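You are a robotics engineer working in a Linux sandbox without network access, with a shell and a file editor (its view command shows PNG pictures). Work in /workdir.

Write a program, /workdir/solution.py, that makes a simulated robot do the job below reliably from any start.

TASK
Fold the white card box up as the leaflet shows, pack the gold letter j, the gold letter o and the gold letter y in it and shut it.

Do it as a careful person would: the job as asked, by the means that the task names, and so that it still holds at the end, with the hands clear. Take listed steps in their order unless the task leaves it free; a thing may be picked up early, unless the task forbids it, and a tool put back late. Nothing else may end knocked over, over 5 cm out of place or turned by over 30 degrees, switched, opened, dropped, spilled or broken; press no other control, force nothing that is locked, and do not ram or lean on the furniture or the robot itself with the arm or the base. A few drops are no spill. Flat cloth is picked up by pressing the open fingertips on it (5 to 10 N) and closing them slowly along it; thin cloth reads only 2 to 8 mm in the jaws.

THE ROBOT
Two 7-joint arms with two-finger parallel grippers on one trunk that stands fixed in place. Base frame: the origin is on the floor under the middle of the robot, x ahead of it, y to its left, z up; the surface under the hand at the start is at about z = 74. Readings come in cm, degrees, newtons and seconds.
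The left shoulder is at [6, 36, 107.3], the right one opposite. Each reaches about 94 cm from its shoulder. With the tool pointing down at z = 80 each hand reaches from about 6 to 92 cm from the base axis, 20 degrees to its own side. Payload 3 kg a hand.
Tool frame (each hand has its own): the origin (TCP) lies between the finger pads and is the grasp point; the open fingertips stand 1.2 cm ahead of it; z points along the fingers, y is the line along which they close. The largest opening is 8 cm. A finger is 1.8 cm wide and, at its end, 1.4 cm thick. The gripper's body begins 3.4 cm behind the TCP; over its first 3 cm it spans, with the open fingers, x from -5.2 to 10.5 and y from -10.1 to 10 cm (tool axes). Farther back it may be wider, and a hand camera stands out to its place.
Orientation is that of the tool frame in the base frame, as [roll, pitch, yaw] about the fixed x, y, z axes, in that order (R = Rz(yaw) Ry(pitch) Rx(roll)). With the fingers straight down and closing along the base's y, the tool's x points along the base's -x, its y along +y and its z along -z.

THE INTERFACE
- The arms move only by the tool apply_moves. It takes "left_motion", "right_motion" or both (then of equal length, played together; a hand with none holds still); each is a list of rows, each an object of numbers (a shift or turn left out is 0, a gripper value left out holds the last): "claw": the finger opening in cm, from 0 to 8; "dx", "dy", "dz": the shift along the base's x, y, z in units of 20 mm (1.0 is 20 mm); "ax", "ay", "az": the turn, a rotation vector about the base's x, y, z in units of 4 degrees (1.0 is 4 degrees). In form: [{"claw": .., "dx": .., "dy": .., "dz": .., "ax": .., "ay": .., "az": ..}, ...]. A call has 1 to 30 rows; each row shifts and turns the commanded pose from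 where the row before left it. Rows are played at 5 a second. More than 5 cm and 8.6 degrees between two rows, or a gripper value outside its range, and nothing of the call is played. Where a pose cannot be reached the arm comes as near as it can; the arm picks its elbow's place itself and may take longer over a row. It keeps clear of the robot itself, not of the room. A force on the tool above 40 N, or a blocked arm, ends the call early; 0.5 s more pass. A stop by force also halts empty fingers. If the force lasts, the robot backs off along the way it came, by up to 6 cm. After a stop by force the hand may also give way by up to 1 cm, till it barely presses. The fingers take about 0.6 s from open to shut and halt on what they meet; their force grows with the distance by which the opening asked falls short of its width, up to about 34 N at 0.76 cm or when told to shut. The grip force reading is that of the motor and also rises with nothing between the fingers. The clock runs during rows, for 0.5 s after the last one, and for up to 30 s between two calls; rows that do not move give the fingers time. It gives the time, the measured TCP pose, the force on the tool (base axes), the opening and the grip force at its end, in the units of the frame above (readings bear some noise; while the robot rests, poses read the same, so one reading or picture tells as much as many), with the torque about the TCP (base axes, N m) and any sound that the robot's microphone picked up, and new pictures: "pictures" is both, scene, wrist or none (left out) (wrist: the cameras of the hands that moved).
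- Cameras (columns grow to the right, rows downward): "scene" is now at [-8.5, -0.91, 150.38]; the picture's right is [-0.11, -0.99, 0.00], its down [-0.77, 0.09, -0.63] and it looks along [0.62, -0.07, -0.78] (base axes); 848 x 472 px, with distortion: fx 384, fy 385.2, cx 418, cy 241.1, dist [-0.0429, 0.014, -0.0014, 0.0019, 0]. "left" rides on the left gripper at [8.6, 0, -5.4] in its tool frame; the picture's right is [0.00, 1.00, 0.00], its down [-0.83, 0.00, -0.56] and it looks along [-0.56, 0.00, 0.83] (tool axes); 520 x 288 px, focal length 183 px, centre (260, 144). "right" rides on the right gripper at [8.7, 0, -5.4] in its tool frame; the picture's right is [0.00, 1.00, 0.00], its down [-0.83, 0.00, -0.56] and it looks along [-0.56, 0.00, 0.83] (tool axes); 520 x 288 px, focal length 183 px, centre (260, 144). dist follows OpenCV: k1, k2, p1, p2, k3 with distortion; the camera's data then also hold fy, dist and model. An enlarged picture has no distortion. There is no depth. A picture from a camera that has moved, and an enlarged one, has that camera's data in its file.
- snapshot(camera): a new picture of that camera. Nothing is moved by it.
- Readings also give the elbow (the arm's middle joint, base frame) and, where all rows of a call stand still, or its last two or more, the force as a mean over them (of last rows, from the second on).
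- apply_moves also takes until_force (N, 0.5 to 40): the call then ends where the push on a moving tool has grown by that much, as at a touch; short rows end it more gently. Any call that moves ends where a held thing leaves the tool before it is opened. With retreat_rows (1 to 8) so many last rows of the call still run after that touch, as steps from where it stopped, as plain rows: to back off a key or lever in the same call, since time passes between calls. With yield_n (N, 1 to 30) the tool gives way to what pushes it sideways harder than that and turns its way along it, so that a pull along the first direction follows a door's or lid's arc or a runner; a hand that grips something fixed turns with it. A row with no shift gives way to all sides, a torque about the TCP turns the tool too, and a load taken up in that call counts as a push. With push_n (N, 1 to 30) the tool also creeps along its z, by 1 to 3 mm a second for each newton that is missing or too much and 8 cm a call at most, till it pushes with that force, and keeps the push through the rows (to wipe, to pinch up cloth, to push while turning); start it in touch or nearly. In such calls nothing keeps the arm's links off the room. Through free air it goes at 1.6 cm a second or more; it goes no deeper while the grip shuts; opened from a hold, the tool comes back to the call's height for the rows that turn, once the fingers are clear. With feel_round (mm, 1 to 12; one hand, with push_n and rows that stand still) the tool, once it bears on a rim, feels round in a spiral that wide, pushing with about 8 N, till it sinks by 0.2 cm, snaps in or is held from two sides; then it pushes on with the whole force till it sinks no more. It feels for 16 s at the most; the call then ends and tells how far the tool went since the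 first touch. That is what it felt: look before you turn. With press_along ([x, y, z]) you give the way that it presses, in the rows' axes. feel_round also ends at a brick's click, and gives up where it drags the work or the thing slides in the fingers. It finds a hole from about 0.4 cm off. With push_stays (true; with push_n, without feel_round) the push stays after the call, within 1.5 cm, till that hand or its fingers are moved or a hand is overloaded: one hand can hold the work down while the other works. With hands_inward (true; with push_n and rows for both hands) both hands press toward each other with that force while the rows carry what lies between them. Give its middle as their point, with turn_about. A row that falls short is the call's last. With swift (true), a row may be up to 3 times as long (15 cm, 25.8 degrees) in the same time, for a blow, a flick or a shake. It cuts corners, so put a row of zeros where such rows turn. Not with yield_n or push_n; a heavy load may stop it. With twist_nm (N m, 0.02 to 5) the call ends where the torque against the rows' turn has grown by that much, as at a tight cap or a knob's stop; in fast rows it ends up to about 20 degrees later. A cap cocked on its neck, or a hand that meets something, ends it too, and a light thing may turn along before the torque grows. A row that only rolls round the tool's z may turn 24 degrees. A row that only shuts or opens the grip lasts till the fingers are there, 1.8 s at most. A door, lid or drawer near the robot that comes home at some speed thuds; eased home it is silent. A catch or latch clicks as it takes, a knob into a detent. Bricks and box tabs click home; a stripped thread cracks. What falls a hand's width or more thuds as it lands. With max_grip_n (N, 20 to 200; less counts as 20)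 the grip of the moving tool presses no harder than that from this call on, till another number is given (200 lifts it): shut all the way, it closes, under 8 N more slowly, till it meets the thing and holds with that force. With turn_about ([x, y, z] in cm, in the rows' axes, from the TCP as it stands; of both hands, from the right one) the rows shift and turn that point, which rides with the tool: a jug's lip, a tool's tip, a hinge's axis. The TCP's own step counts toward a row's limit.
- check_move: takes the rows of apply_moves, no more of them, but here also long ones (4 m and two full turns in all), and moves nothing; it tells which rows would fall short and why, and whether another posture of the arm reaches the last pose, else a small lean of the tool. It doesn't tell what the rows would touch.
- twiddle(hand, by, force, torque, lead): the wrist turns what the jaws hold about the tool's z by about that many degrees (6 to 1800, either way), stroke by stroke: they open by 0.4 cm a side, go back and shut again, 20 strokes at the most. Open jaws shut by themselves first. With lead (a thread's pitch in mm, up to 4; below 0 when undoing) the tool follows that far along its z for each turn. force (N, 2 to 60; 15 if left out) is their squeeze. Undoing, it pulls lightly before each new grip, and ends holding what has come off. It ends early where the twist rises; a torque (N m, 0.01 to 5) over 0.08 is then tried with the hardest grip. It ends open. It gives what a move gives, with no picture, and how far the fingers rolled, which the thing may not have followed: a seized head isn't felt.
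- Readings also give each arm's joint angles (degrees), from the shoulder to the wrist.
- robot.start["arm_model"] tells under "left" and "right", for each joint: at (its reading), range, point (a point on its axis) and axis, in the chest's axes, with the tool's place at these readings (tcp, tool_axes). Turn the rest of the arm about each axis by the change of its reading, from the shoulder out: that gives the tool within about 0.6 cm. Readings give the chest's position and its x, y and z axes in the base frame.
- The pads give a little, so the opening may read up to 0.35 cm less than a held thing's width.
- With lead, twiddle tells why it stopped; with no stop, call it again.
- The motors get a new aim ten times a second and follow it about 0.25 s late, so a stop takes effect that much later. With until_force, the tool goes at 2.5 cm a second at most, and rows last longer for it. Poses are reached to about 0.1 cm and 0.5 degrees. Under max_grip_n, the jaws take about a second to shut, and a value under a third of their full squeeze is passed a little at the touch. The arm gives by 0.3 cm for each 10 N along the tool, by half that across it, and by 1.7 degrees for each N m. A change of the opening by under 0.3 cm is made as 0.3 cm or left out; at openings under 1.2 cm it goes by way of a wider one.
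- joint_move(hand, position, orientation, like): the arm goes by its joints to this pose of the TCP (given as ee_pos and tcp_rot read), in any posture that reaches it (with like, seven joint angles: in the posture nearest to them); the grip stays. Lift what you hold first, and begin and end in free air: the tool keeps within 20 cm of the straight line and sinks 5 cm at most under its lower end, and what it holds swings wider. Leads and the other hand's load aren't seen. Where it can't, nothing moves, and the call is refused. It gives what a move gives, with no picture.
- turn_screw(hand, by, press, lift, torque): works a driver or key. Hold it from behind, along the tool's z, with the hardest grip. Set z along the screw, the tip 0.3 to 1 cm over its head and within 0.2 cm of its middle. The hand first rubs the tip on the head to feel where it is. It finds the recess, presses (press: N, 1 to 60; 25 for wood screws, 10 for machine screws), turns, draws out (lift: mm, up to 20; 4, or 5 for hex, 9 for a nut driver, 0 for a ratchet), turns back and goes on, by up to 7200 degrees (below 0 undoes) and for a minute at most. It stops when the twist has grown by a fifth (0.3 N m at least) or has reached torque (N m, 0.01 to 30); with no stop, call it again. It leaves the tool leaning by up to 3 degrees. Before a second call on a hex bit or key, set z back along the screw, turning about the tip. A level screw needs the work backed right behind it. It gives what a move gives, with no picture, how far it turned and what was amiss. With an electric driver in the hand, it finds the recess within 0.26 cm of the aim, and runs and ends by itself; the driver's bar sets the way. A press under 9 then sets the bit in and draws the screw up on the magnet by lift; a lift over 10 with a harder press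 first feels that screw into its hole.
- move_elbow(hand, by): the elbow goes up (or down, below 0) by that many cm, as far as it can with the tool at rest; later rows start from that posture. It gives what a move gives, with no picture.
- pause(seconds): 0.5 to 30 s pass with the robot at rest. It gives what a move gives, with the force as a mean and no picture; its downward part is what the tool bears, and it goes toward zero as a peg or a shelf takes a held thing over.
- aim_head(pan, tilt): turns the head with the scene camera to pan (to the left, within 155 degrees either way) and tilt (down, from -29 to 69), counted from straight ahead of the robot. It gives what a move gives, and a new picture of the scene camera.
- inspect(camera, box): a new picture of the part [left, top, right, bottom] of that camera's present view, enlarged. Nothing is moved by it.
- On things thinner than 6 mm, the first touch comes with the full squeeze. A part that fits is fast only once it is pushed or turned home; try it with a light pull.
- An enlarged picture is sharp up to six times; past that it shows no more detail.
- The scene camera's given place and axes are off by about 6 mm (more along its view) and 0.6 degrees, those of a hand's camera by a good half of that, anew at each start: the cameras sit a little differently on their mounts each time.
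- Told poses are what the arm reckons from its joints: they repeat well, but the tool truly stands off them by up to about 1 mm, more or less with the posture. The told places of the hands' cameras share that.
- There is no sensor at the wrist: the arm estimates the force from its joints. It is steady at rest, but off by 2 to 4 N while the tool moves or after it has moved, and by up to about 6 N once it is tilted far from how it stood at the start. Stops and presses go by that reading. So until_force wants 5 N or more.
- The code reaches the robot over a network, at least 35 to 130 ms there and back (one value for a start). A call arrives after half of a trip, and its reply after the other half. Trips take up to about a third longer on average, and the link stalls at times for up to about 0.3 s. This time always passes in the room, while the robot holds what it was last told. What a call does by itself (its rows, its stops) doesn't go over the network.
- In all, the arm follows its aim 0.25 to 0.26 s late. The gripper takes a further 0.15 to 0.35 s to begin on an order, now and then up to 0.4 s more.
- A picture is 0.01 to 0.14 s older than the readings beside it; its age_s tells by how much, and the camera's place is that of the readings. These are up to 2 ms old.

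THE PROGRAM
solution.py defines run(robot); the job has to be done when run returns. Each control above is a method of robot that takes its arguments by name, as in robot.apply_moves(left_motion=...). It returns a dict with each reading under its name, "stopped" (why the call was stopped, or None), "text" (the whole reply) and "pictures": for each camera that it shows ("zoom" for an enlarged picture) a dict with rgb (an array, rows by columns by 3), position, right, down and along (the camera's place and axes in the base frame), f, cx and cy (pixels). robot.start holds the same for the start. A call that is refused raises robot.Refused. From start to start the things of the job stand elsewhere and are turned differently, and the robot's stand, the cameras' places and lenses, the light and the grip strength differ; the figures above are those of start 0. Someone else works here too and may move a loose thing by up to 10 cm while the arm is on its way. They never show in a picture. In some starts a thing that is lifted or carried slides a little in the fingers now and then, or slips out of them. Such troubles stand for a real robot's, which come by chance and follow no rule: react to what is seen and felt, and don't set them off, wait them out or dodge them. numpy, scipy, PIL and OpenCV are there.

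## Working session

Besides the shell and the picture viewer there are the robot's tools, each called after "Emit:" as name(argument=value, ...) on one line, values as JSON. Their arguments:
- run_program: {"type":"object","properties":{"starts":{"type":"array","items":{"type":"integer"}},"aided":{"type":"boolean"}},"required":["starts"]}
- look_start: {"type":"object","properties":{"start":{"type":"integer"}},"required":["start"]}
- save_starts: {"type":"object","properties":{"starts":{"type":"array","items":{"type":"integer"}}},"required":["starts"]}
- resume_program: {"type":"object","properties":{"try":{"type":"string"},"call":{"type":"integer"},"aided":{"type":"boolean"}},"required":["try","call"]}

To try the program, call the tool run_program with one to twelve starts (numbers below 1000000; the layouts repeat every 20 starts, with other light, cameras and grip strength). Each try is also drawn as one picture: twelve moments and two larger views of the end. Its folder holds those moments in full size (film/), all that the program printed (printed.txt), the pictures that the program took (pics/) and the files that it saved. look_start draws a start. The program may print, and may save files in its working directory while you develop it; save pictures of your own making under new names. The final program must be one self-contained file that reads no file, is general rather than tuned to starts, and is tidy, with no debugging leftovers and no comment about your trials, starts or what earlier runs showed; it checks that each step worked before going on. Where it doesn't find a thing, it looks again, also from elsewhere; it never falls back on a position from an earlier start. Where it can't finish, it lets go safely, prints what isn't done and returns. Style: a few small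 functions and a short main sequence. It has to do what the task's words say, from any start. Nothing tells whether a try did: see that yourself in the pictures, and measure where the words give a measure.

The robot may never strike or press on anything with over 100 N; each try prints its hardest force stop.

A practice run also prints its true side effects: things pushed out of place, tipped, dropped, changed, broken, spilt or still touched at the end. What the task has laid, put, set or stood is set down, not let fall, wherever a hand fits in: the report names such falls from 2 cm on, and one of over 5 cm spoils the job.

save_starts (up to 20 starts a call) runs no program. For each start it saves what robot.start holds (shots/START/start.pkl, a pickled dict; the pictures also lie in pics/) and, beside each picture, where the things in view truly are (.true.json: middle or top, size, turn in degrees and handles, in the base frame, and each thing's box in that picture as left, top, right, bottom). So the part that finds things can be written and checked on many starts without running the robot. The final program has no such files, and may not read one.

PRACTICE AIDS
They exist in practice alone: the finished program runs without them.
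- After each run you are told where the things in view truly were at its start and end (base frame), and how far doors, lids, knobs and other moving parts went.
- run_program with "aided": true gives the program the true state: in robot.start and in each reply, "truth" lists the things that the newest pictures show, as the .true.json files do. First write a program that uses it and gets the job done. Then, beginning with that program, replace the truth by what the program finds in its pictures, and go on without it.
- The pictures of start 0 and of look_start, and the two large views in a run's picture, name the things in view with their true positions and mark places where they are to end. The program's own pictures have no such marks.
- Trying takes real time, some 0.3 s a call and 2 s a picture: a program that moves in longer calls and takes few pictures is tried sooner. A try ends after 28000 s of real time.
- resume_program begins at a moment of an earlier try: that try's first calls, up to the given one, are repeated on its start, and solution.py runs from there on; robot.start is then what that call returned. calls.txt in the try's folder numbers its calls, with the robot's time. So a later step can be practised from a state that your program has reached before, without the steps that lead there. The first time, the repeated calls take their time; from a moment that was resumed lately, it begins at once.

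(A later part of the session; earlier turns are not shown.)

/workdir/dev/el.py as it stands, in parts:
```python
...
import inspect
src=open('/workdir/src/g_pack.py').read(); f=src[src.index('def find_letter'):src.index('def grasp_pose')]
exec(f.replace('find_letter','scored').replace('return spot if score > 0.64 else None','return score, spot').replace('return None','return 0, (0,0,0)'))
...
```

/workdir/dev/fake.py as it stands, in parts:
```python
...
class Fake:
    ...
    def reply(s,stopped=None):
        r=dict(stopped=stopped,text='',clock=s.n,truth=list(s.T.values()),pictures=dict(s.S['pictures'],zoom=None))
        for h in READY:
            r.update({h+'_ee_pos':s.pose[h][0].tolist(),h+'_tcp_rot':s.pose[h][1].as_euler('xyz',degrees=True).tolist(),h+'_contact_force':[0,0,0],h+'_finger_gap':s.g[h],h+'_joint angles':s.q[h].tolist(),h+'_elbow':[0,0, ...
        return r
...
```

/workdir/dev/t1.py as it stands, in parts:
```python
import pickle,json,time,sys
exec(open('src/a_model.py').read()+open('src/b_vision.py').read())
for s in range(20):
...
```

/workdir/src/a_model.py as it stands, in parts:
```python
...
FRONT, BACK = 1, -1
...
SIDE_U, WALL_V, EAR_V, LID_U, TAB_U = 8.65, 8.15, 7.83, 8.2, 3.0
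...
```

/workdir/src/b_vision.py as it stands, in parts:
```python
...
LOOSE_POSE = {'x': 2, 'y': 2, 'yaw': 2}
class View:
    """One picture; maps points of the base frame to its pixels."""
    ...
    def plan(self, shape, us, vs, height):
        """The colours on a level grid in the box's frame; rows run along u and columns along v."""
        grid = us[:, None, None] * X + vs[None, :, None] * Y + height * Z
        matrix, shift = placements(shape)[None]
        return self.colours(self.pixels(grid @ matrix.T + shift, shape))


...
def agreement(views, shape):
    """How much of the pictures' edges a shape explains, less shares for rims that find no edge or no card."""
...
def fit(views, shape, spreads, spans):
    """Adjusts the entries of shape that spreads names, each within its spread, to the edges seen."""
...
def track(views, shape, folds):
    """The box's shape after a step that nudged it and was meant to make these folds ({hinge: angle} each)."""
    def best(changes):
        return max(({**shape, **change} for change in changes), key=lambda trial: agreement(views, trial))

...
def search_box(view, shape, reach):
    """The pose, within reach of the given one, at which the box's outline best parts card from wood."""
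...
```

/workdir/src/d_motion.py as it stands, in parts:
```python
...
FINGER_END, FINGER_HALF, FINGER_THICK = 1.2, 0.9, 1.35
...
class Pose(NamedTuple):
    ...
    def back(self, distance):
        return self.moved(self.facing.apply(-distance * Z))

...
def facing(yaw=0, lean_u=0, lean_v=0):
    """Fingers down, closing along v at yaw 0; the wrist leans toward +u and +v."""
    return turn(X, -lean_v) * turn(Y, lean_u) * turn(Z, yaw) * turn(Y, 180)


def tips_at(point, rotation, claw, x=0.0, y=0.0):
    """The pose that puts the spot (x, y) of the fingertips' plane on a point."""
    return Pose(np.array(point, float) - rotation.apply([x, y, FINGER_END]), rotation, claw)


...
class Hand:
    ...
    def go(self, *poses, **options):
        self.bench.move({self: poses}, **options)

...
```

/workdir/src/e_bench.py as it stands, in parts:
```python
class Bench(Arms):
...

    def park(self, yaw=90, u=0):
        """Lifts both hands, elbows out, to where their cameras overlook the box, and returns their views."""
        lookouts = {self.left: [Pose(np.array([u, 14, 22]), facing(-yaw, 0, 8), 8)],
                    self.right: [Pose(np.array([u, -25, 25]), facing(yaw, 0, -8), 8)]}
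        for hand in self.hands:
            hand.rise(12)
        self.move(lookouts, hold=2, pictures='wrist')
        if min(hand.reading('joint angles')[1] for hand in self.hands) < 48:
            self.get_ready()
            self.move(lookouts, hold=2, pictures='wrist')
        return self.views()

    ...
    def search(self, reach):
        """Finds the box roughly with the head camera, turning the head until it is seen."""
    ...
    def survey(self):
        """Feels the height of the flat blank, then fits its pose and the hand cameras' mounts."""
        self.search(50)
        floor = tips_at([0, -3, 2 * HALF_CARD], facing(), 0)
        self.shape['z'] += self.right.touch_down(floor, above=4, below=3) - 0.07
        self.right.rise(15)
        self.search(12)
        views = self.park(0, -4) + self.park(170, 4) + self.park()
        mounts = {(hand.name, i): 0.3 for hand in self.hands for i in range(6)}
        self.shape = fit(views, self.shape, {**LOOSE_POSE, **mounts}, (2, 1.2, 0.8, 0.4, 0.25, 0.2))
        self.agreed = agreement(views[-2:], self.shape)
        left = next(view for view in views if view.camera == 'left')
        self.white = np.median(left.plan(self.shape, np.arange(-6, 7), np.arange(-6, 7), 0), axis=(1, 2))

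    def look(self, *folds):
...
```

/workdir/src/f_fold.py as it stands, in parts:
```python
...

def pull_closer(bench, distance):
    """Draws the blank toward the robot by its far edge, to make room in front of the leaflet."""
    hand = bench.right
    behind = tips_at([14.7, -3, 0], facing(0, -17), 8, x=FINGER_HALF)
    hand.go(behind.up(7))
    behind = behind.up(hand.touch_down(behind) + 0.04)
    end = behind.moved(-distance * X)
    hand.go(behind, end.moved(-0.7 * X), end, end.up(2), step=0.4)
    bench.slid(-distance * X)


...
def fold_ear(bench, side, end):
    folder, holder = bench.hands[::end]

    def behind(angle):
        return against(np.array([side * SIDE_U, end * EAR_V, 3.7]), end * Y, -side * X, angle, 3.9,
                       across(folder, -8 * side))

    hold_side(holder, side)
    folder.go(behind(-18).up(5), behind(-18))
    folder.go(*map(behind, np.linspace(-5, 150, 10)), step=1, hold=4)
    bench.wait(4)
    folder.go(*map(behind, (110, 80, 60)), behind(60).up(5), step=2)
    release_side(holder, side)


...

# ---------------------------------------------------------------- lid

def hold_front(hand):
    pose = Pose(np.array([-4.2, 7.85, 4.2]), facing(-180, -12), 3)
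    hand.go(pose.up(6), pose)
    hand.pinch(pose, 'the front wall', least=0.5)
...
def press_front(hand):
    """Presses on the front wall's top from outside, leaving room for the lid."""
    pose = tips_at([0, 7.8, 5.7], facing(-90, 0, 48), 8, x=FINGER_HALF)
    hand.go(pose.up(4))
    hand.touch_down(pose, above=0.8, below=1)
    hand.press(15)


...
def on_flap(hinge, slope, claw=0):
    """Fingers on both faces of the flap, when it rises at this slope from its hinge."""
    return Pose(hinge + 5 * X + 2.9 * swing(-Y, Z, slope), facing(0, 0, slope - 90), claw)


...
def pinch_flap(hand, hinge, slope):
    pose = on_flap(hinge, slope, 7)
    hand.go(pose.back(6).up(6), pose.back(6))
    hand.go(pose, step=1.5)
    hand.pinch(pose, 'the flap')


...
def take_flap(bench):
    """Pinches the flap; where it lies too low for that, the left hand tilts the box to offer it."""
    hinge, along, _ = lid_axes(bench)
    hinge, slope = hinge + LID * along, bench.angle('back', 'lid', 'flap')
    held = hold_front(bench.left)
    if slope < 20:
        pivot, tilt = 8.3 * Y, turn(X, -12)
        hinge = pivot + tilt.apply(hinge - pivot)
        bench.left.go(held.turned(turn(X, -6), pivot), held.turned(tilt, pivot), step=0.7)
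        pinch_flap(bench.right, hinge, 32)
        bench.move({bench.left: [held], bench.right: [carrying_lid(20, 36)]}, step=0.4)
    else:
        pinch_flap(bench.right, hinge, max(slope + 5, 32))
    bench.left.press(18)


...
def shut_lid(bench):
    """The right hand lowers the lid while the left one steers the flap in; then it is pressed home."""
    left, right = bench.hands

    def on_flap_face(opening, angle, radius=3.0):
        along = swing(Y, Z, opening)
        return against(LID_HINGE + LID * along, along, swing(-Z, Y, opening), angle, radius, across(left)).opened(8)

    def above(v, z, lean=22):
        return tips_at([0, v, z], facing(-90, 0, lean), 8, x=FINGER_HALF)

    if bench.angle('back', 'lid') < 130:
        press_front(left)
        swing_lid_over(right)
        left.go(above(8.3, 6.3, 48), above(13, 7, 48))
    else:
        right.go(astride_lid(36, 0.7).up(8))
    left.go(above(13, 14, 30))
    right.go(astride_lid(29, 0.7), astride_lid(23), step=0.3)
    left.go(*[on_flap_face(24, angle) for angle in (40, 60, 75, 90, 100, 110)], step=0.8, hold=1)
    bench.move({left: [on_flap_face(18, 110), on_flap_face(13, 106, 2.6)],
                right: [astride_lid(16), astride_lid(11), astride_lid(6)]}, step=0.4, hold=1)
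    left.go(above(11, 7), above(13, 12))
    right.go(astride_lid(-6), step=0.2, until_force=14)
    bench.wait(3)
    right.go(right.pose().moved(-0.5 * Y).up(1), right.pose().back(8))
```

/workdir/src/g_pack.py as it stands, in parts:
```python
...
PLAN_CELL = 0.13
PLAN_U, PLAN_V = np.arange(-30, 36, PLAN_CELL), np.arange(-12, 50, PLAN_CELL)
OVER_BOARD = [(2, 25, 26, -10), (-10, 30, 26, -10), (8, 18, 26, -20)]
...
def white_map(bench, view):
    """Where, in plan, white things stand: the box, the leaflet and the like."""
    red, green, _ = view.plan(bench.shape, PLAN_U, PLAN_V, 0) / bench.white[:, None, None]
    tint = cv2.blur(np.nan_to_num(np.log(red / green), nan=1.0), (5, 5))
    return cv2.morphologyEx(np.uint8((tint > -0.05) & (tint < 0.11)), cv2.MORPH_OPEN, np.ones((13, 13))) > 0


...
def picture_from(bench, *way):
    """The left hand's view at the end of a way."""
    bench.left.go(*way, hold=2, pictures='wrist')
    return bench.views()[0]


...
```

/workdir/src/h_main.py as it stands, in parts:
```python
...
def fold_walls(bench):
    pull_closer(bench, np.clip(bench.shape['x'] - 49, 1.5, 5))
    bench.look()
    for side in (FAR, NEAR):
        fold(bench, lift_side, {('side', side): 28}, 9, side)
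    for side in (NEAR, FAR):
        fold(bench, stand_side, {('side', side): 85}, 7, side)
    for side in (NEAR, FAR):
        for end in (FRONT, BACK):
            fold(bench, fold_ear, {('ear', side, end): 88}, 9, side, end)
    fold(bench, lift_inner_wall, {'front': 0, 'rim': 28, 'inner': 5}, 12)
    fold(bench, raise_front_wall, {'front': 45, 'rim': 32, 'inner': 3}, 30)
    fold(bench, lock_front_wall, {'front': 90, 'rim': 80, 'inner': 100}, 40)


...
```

```bash
cd /workdir; python3 - <<'EOF'
def sub(p,a,b,n=1):
    s=open(p).read(); assert s.count(a)>=1,(p,a); open(p,'w').write(s.replace(a,b) if n==0 else s.replace(a,b,n))
# vision: wider capture
s=open('src/b_vision.py').read().rstrip('\n')+'''


def locate(views, shape):
    """The pose, a few cm around a rough one, that fits these pictures best."""
    starts = [shape] + [search_box(view, shape, 6) or shape for view in views]
    return max((fit(views, start, LOOSE_POSE, (2, 1.2, 0.8)) for start in starts),
               key=lambda trial: agreement(views, trial))


'''
open('src/b_vision.py','w').write(s)
sub('src/e_bench.py','''        self.shape = fit(views, self.shape, {**LOOSE_POSE, **mounts}, (2, 1.2, 0.8, 0.4, 0.25, 0.2))
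        self.agreed = agreement(views[-2:], self.shape)
        left = next(view for view in views if view.camera == 'left')
        self.white = np.median(left.plan(self.shape, np.arange(-6, 7), np.arange(-6, 7), 0), axis=(1, 2))
''','''        self.shape = fit(views, locate(self.views(), self.shape), {**LOOSE_POSE, **mounts}, (2, 1.2, 0.8, 0.4, 0.25, 0.2))
        self.agreed = agreement(self.views(), self.shape)
        self.white = np.median(self.left_view().plan(self.shape, np.arange(-6, 7), np.arange(-6, 7), 0), axis=(1, 2))
''')
sub('src/e_bench.py','''    def park(self''','''    def left_view(self):
        return View('left', self.reply['pictures']['left'])

    def park(self''')
sub('src/e_bench.py','''            self.search(12)
            views = self.park()
            found = track(views, fit(views, self.shape, LOOSE_POSE, (2, 1.2, 0.8)), folds)''','''            self.search(20)
            views = self.park()
            found = track(views, locate(views, self.shape), folds)''')
sub('src/g_pack.py','return bench.views()[0]','return bench.left_view()')
sub('src/f_fold.py','''def pull_closer(bench, distance):
    """Draws the blank toward the robot by its far edge, to make room in front of the leaflet."""
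    hand = bench.right
''','''def room_on_board(bench):
    """How far the wood reaches beyond the near edge of the box's floor."""
    us = -SIDE_U - np.arange(0.8, 8, 0.25)
    red, _, blue = bench.left_view().plan(bench.shape, us, np.arange(15, 19), 0) / bench.white[:, None, None]
    return 0.25 * np.cumprod(np.median(blue / red, axis=1) < 0.9).sum()


def pull_closer(bench):
    """Draws the blank toward the robot by its far edge, to make room in front of the leaflet."""
    hand, distance = bench.right, np.clip(min(bench.shape['x'] - 49, room_on_board(bench)), 1.5, 5)
''')
sub('src/h_main.py',"pull_closer(bench, np.clip(bench.shape['x'] - 49, 1.5, 5))","pull_closer(bench)")
sub('src/f_fold.py','np.linspace(-5, 150, 10)','np.linspace(-5, 150 if end == FRONT else 157, 10)')
sub('src/f_fold.py','hinge = pivot + tilt.apply(hinge - pivot)','hinge = pivot + tilt.apply(hinge - pivot) - LID_SAG * Z')
sub('src/f_fold.py','pose = on_flap(hinge, slope, 7)','pose = on_flap(hinge, slope, 8)')
sub('src/f_fold.py','''# ---------------------------------------------------------------- lid
''','''# ---------------------------------------------------------------- lid

LID_SAG = 1.3  # how far the lid's end droops when the box is tilted and it hangs free

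''')
sub('src/f_fold.py','''    """Presses on the front wall's top from outside, leaving room for the lid."""
    pose = tips_at([0, 7.8, 5.7], facing(-90, 0, 48), 8, x=FINGER_HALF)''','''    """Presses the ends of the fingers on the front wall's outer edge, leaving room for the lid."""
    pose = tips_at([0, 8.3, 5.6], facing(-90, 0, 48), 8, x=0.15)''')
sub('src/f_fold.py','left.go(above(8.3, 6.3, 48), above(13, 7, 48))','left.go(left.pose().back(1), above(13, 7, 48))')
# packing: centred overlook, shun blocked grasps
sub('src/g_pack.py','np.arange(-12, 50, PLAN_CELL)','np.arange(-12, 56, PLAN_CELL)')
sub('src/g_pack.py','np.nan_to_num(np.log(red / green), nan=1.0)','np.nan_to_num(np.log(red / green))')
sub('src/g_pack.py','"""Where, in plan, white things stand: the box, the leaflet and the like."""','"""Where, in plan, white things stand (the box, the leaflet and the like) or nothing can be seen."""')
EOF
grep -n "def choose_grasp" -A14 src/g_pack.py | head -3; cat runs/077_start52/log.txt | cut -c1-260 | head -8;  grep -E "^(3[3-9]|4[0-9]|5[0-9]|6[0-9]|7[0-2]) " runs/077_start52/trace.txt | grep " r \[" | cut -c1-130 | sed -E 's/ l \[.* r \[/ r [/' | awk 'NR%2==1'
```

```text
91:def choose_grasp(name, spot, gold, white):
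92-    """The (grasp, flip) that leaves the most room round the fingers and the hand; narrow ones first."""
93-    from_gold, from_white = clearance(gold), clearance(white)
15 t41 survey z75.16 a237  mv -1.7,0.6,0 err -0.01 -0.08 0.1  search 1.8,-0.6,-0 search 1.7,-0.6,-0
21 t56 look a225  mv 0.1,-0.0,-0 err 0.01 -0.01 0.4 
35 t85 lift_side a225 sF=22 mv -0.0,0.0,-0 err -0.06 -0.06 0.2 
49 t116 lift_side a209 sF=29 mv -0.0,0.1,-0 err 0.00 -0.00 0.3 
64 t147 lift_side a228 sN=27 mv -0.0,0.1,-0 err 0.03 -0.10 0.3 sN:21/27
76 t178 stand_side a229 sN=27 mv -0.0,0.0,-0 err -0.00 -0.02 0.3 sN:22/27 stand_side:589 right  row 11 (row 11: the arm would meet the robot's body; short by 2.7 cm and 6.0 degrees) stand_side:590 right  row 1 (row 1: the arm would meet the robot's body; short
88 t209 stand_side a232 sN=27 mv 0.0,0.0,-0 err 0.04 -0.02 0.3 sN:20/27 stand_side:589 right  row 10 (row 10: the arm would meet the robot's body; short by 0.9 cm and 2.0 degrees) stand_side:590 right  row 1 (row 1: the arm would meet the robot's body; short b
100 t241 stand_side a215 sN=27 mv 0.1,0.0,-0 err -0.06 -0.03 0.3 sN:21/27 stand_side:589 right  row 10 (row 10: the arm would meet the robot's body; short by 2.1 cm and 5.0 degrees) stand_side:590 right  row 1 (row 1: the arm would meet the robot's body; short
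34 park:467 r [ 57.67 -14.3   87.12] F[ 0  2 -2] g0.0/35.0 q[-45  49  71 124 -66  53  49]
40 peel:538 r [ 57.35 -14.39  83.4 ] F[-1  2 -1] g0.0/34.5 q[-43  53  67 123 -72  52  53]
42 peel:539 r [ 57.27 -14.41  76.54] F[0 2 0] g0.0/35.1 q[-37  58  58 120 -80  48  57]
44 peel:546 r [ 56.5  -14.41  76.64] F[3 2 1] g0.0/34.6 q[-38  58  58 122 -80  46  58]
46 peel:553 r [ 57.7  -14.35  82.77] F[ 0  2 -1] g0.0/34.6 q[-42  53  65 123 -72  50  53]
49 park:468 r [ 41.72 -42.45 100.04] F[-2  3 -1] g8.0/0.0 q
55 peel:538 r [ 25.86 -14.46  83.41] F[-1  3 -1] g0.0/22.8 q[-70  20 100 170 -42  25  57]
57 peel:539 r [ 25.73 -14.46  75.33] F[-1  1  0] g0.0/22.6 q[  4  21  24 163 -60   6  72]
59 peel:546 r [ 26.46 -14.46  75.87] F[-1  3 -1] g0.0/23.2 q[  1  20  27 163 -56   8  68]
61 peel:553 r [ 25.64 -14.48  82.88] F[ 1  2 -1] g0.0/22.8 q[-71  15 104 171 -33  20  51]
64 park:468 r [ 41.82 -42.44 100.15] F[-2  1 -1] g8.0/0.
70 stand_side:590 r [ 28.66 -20.13  88.86] F[0 1 0] g0.0/35.4 q[-102   44  113  174  -49   42   37]
```

```bash
cd /workdir; ls; wc -l src/*.py
```

```text
dev
pics
runs
shots
solution.py
src
start0
   98 src/a_model.py
  183 src/b_vision.py
  172 src/d_motion.py
   77 src/e_bench.py
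  390 src/f_fold.py
  203 src/g_pack.py
   62 src/h_main.py
 1185 total
```

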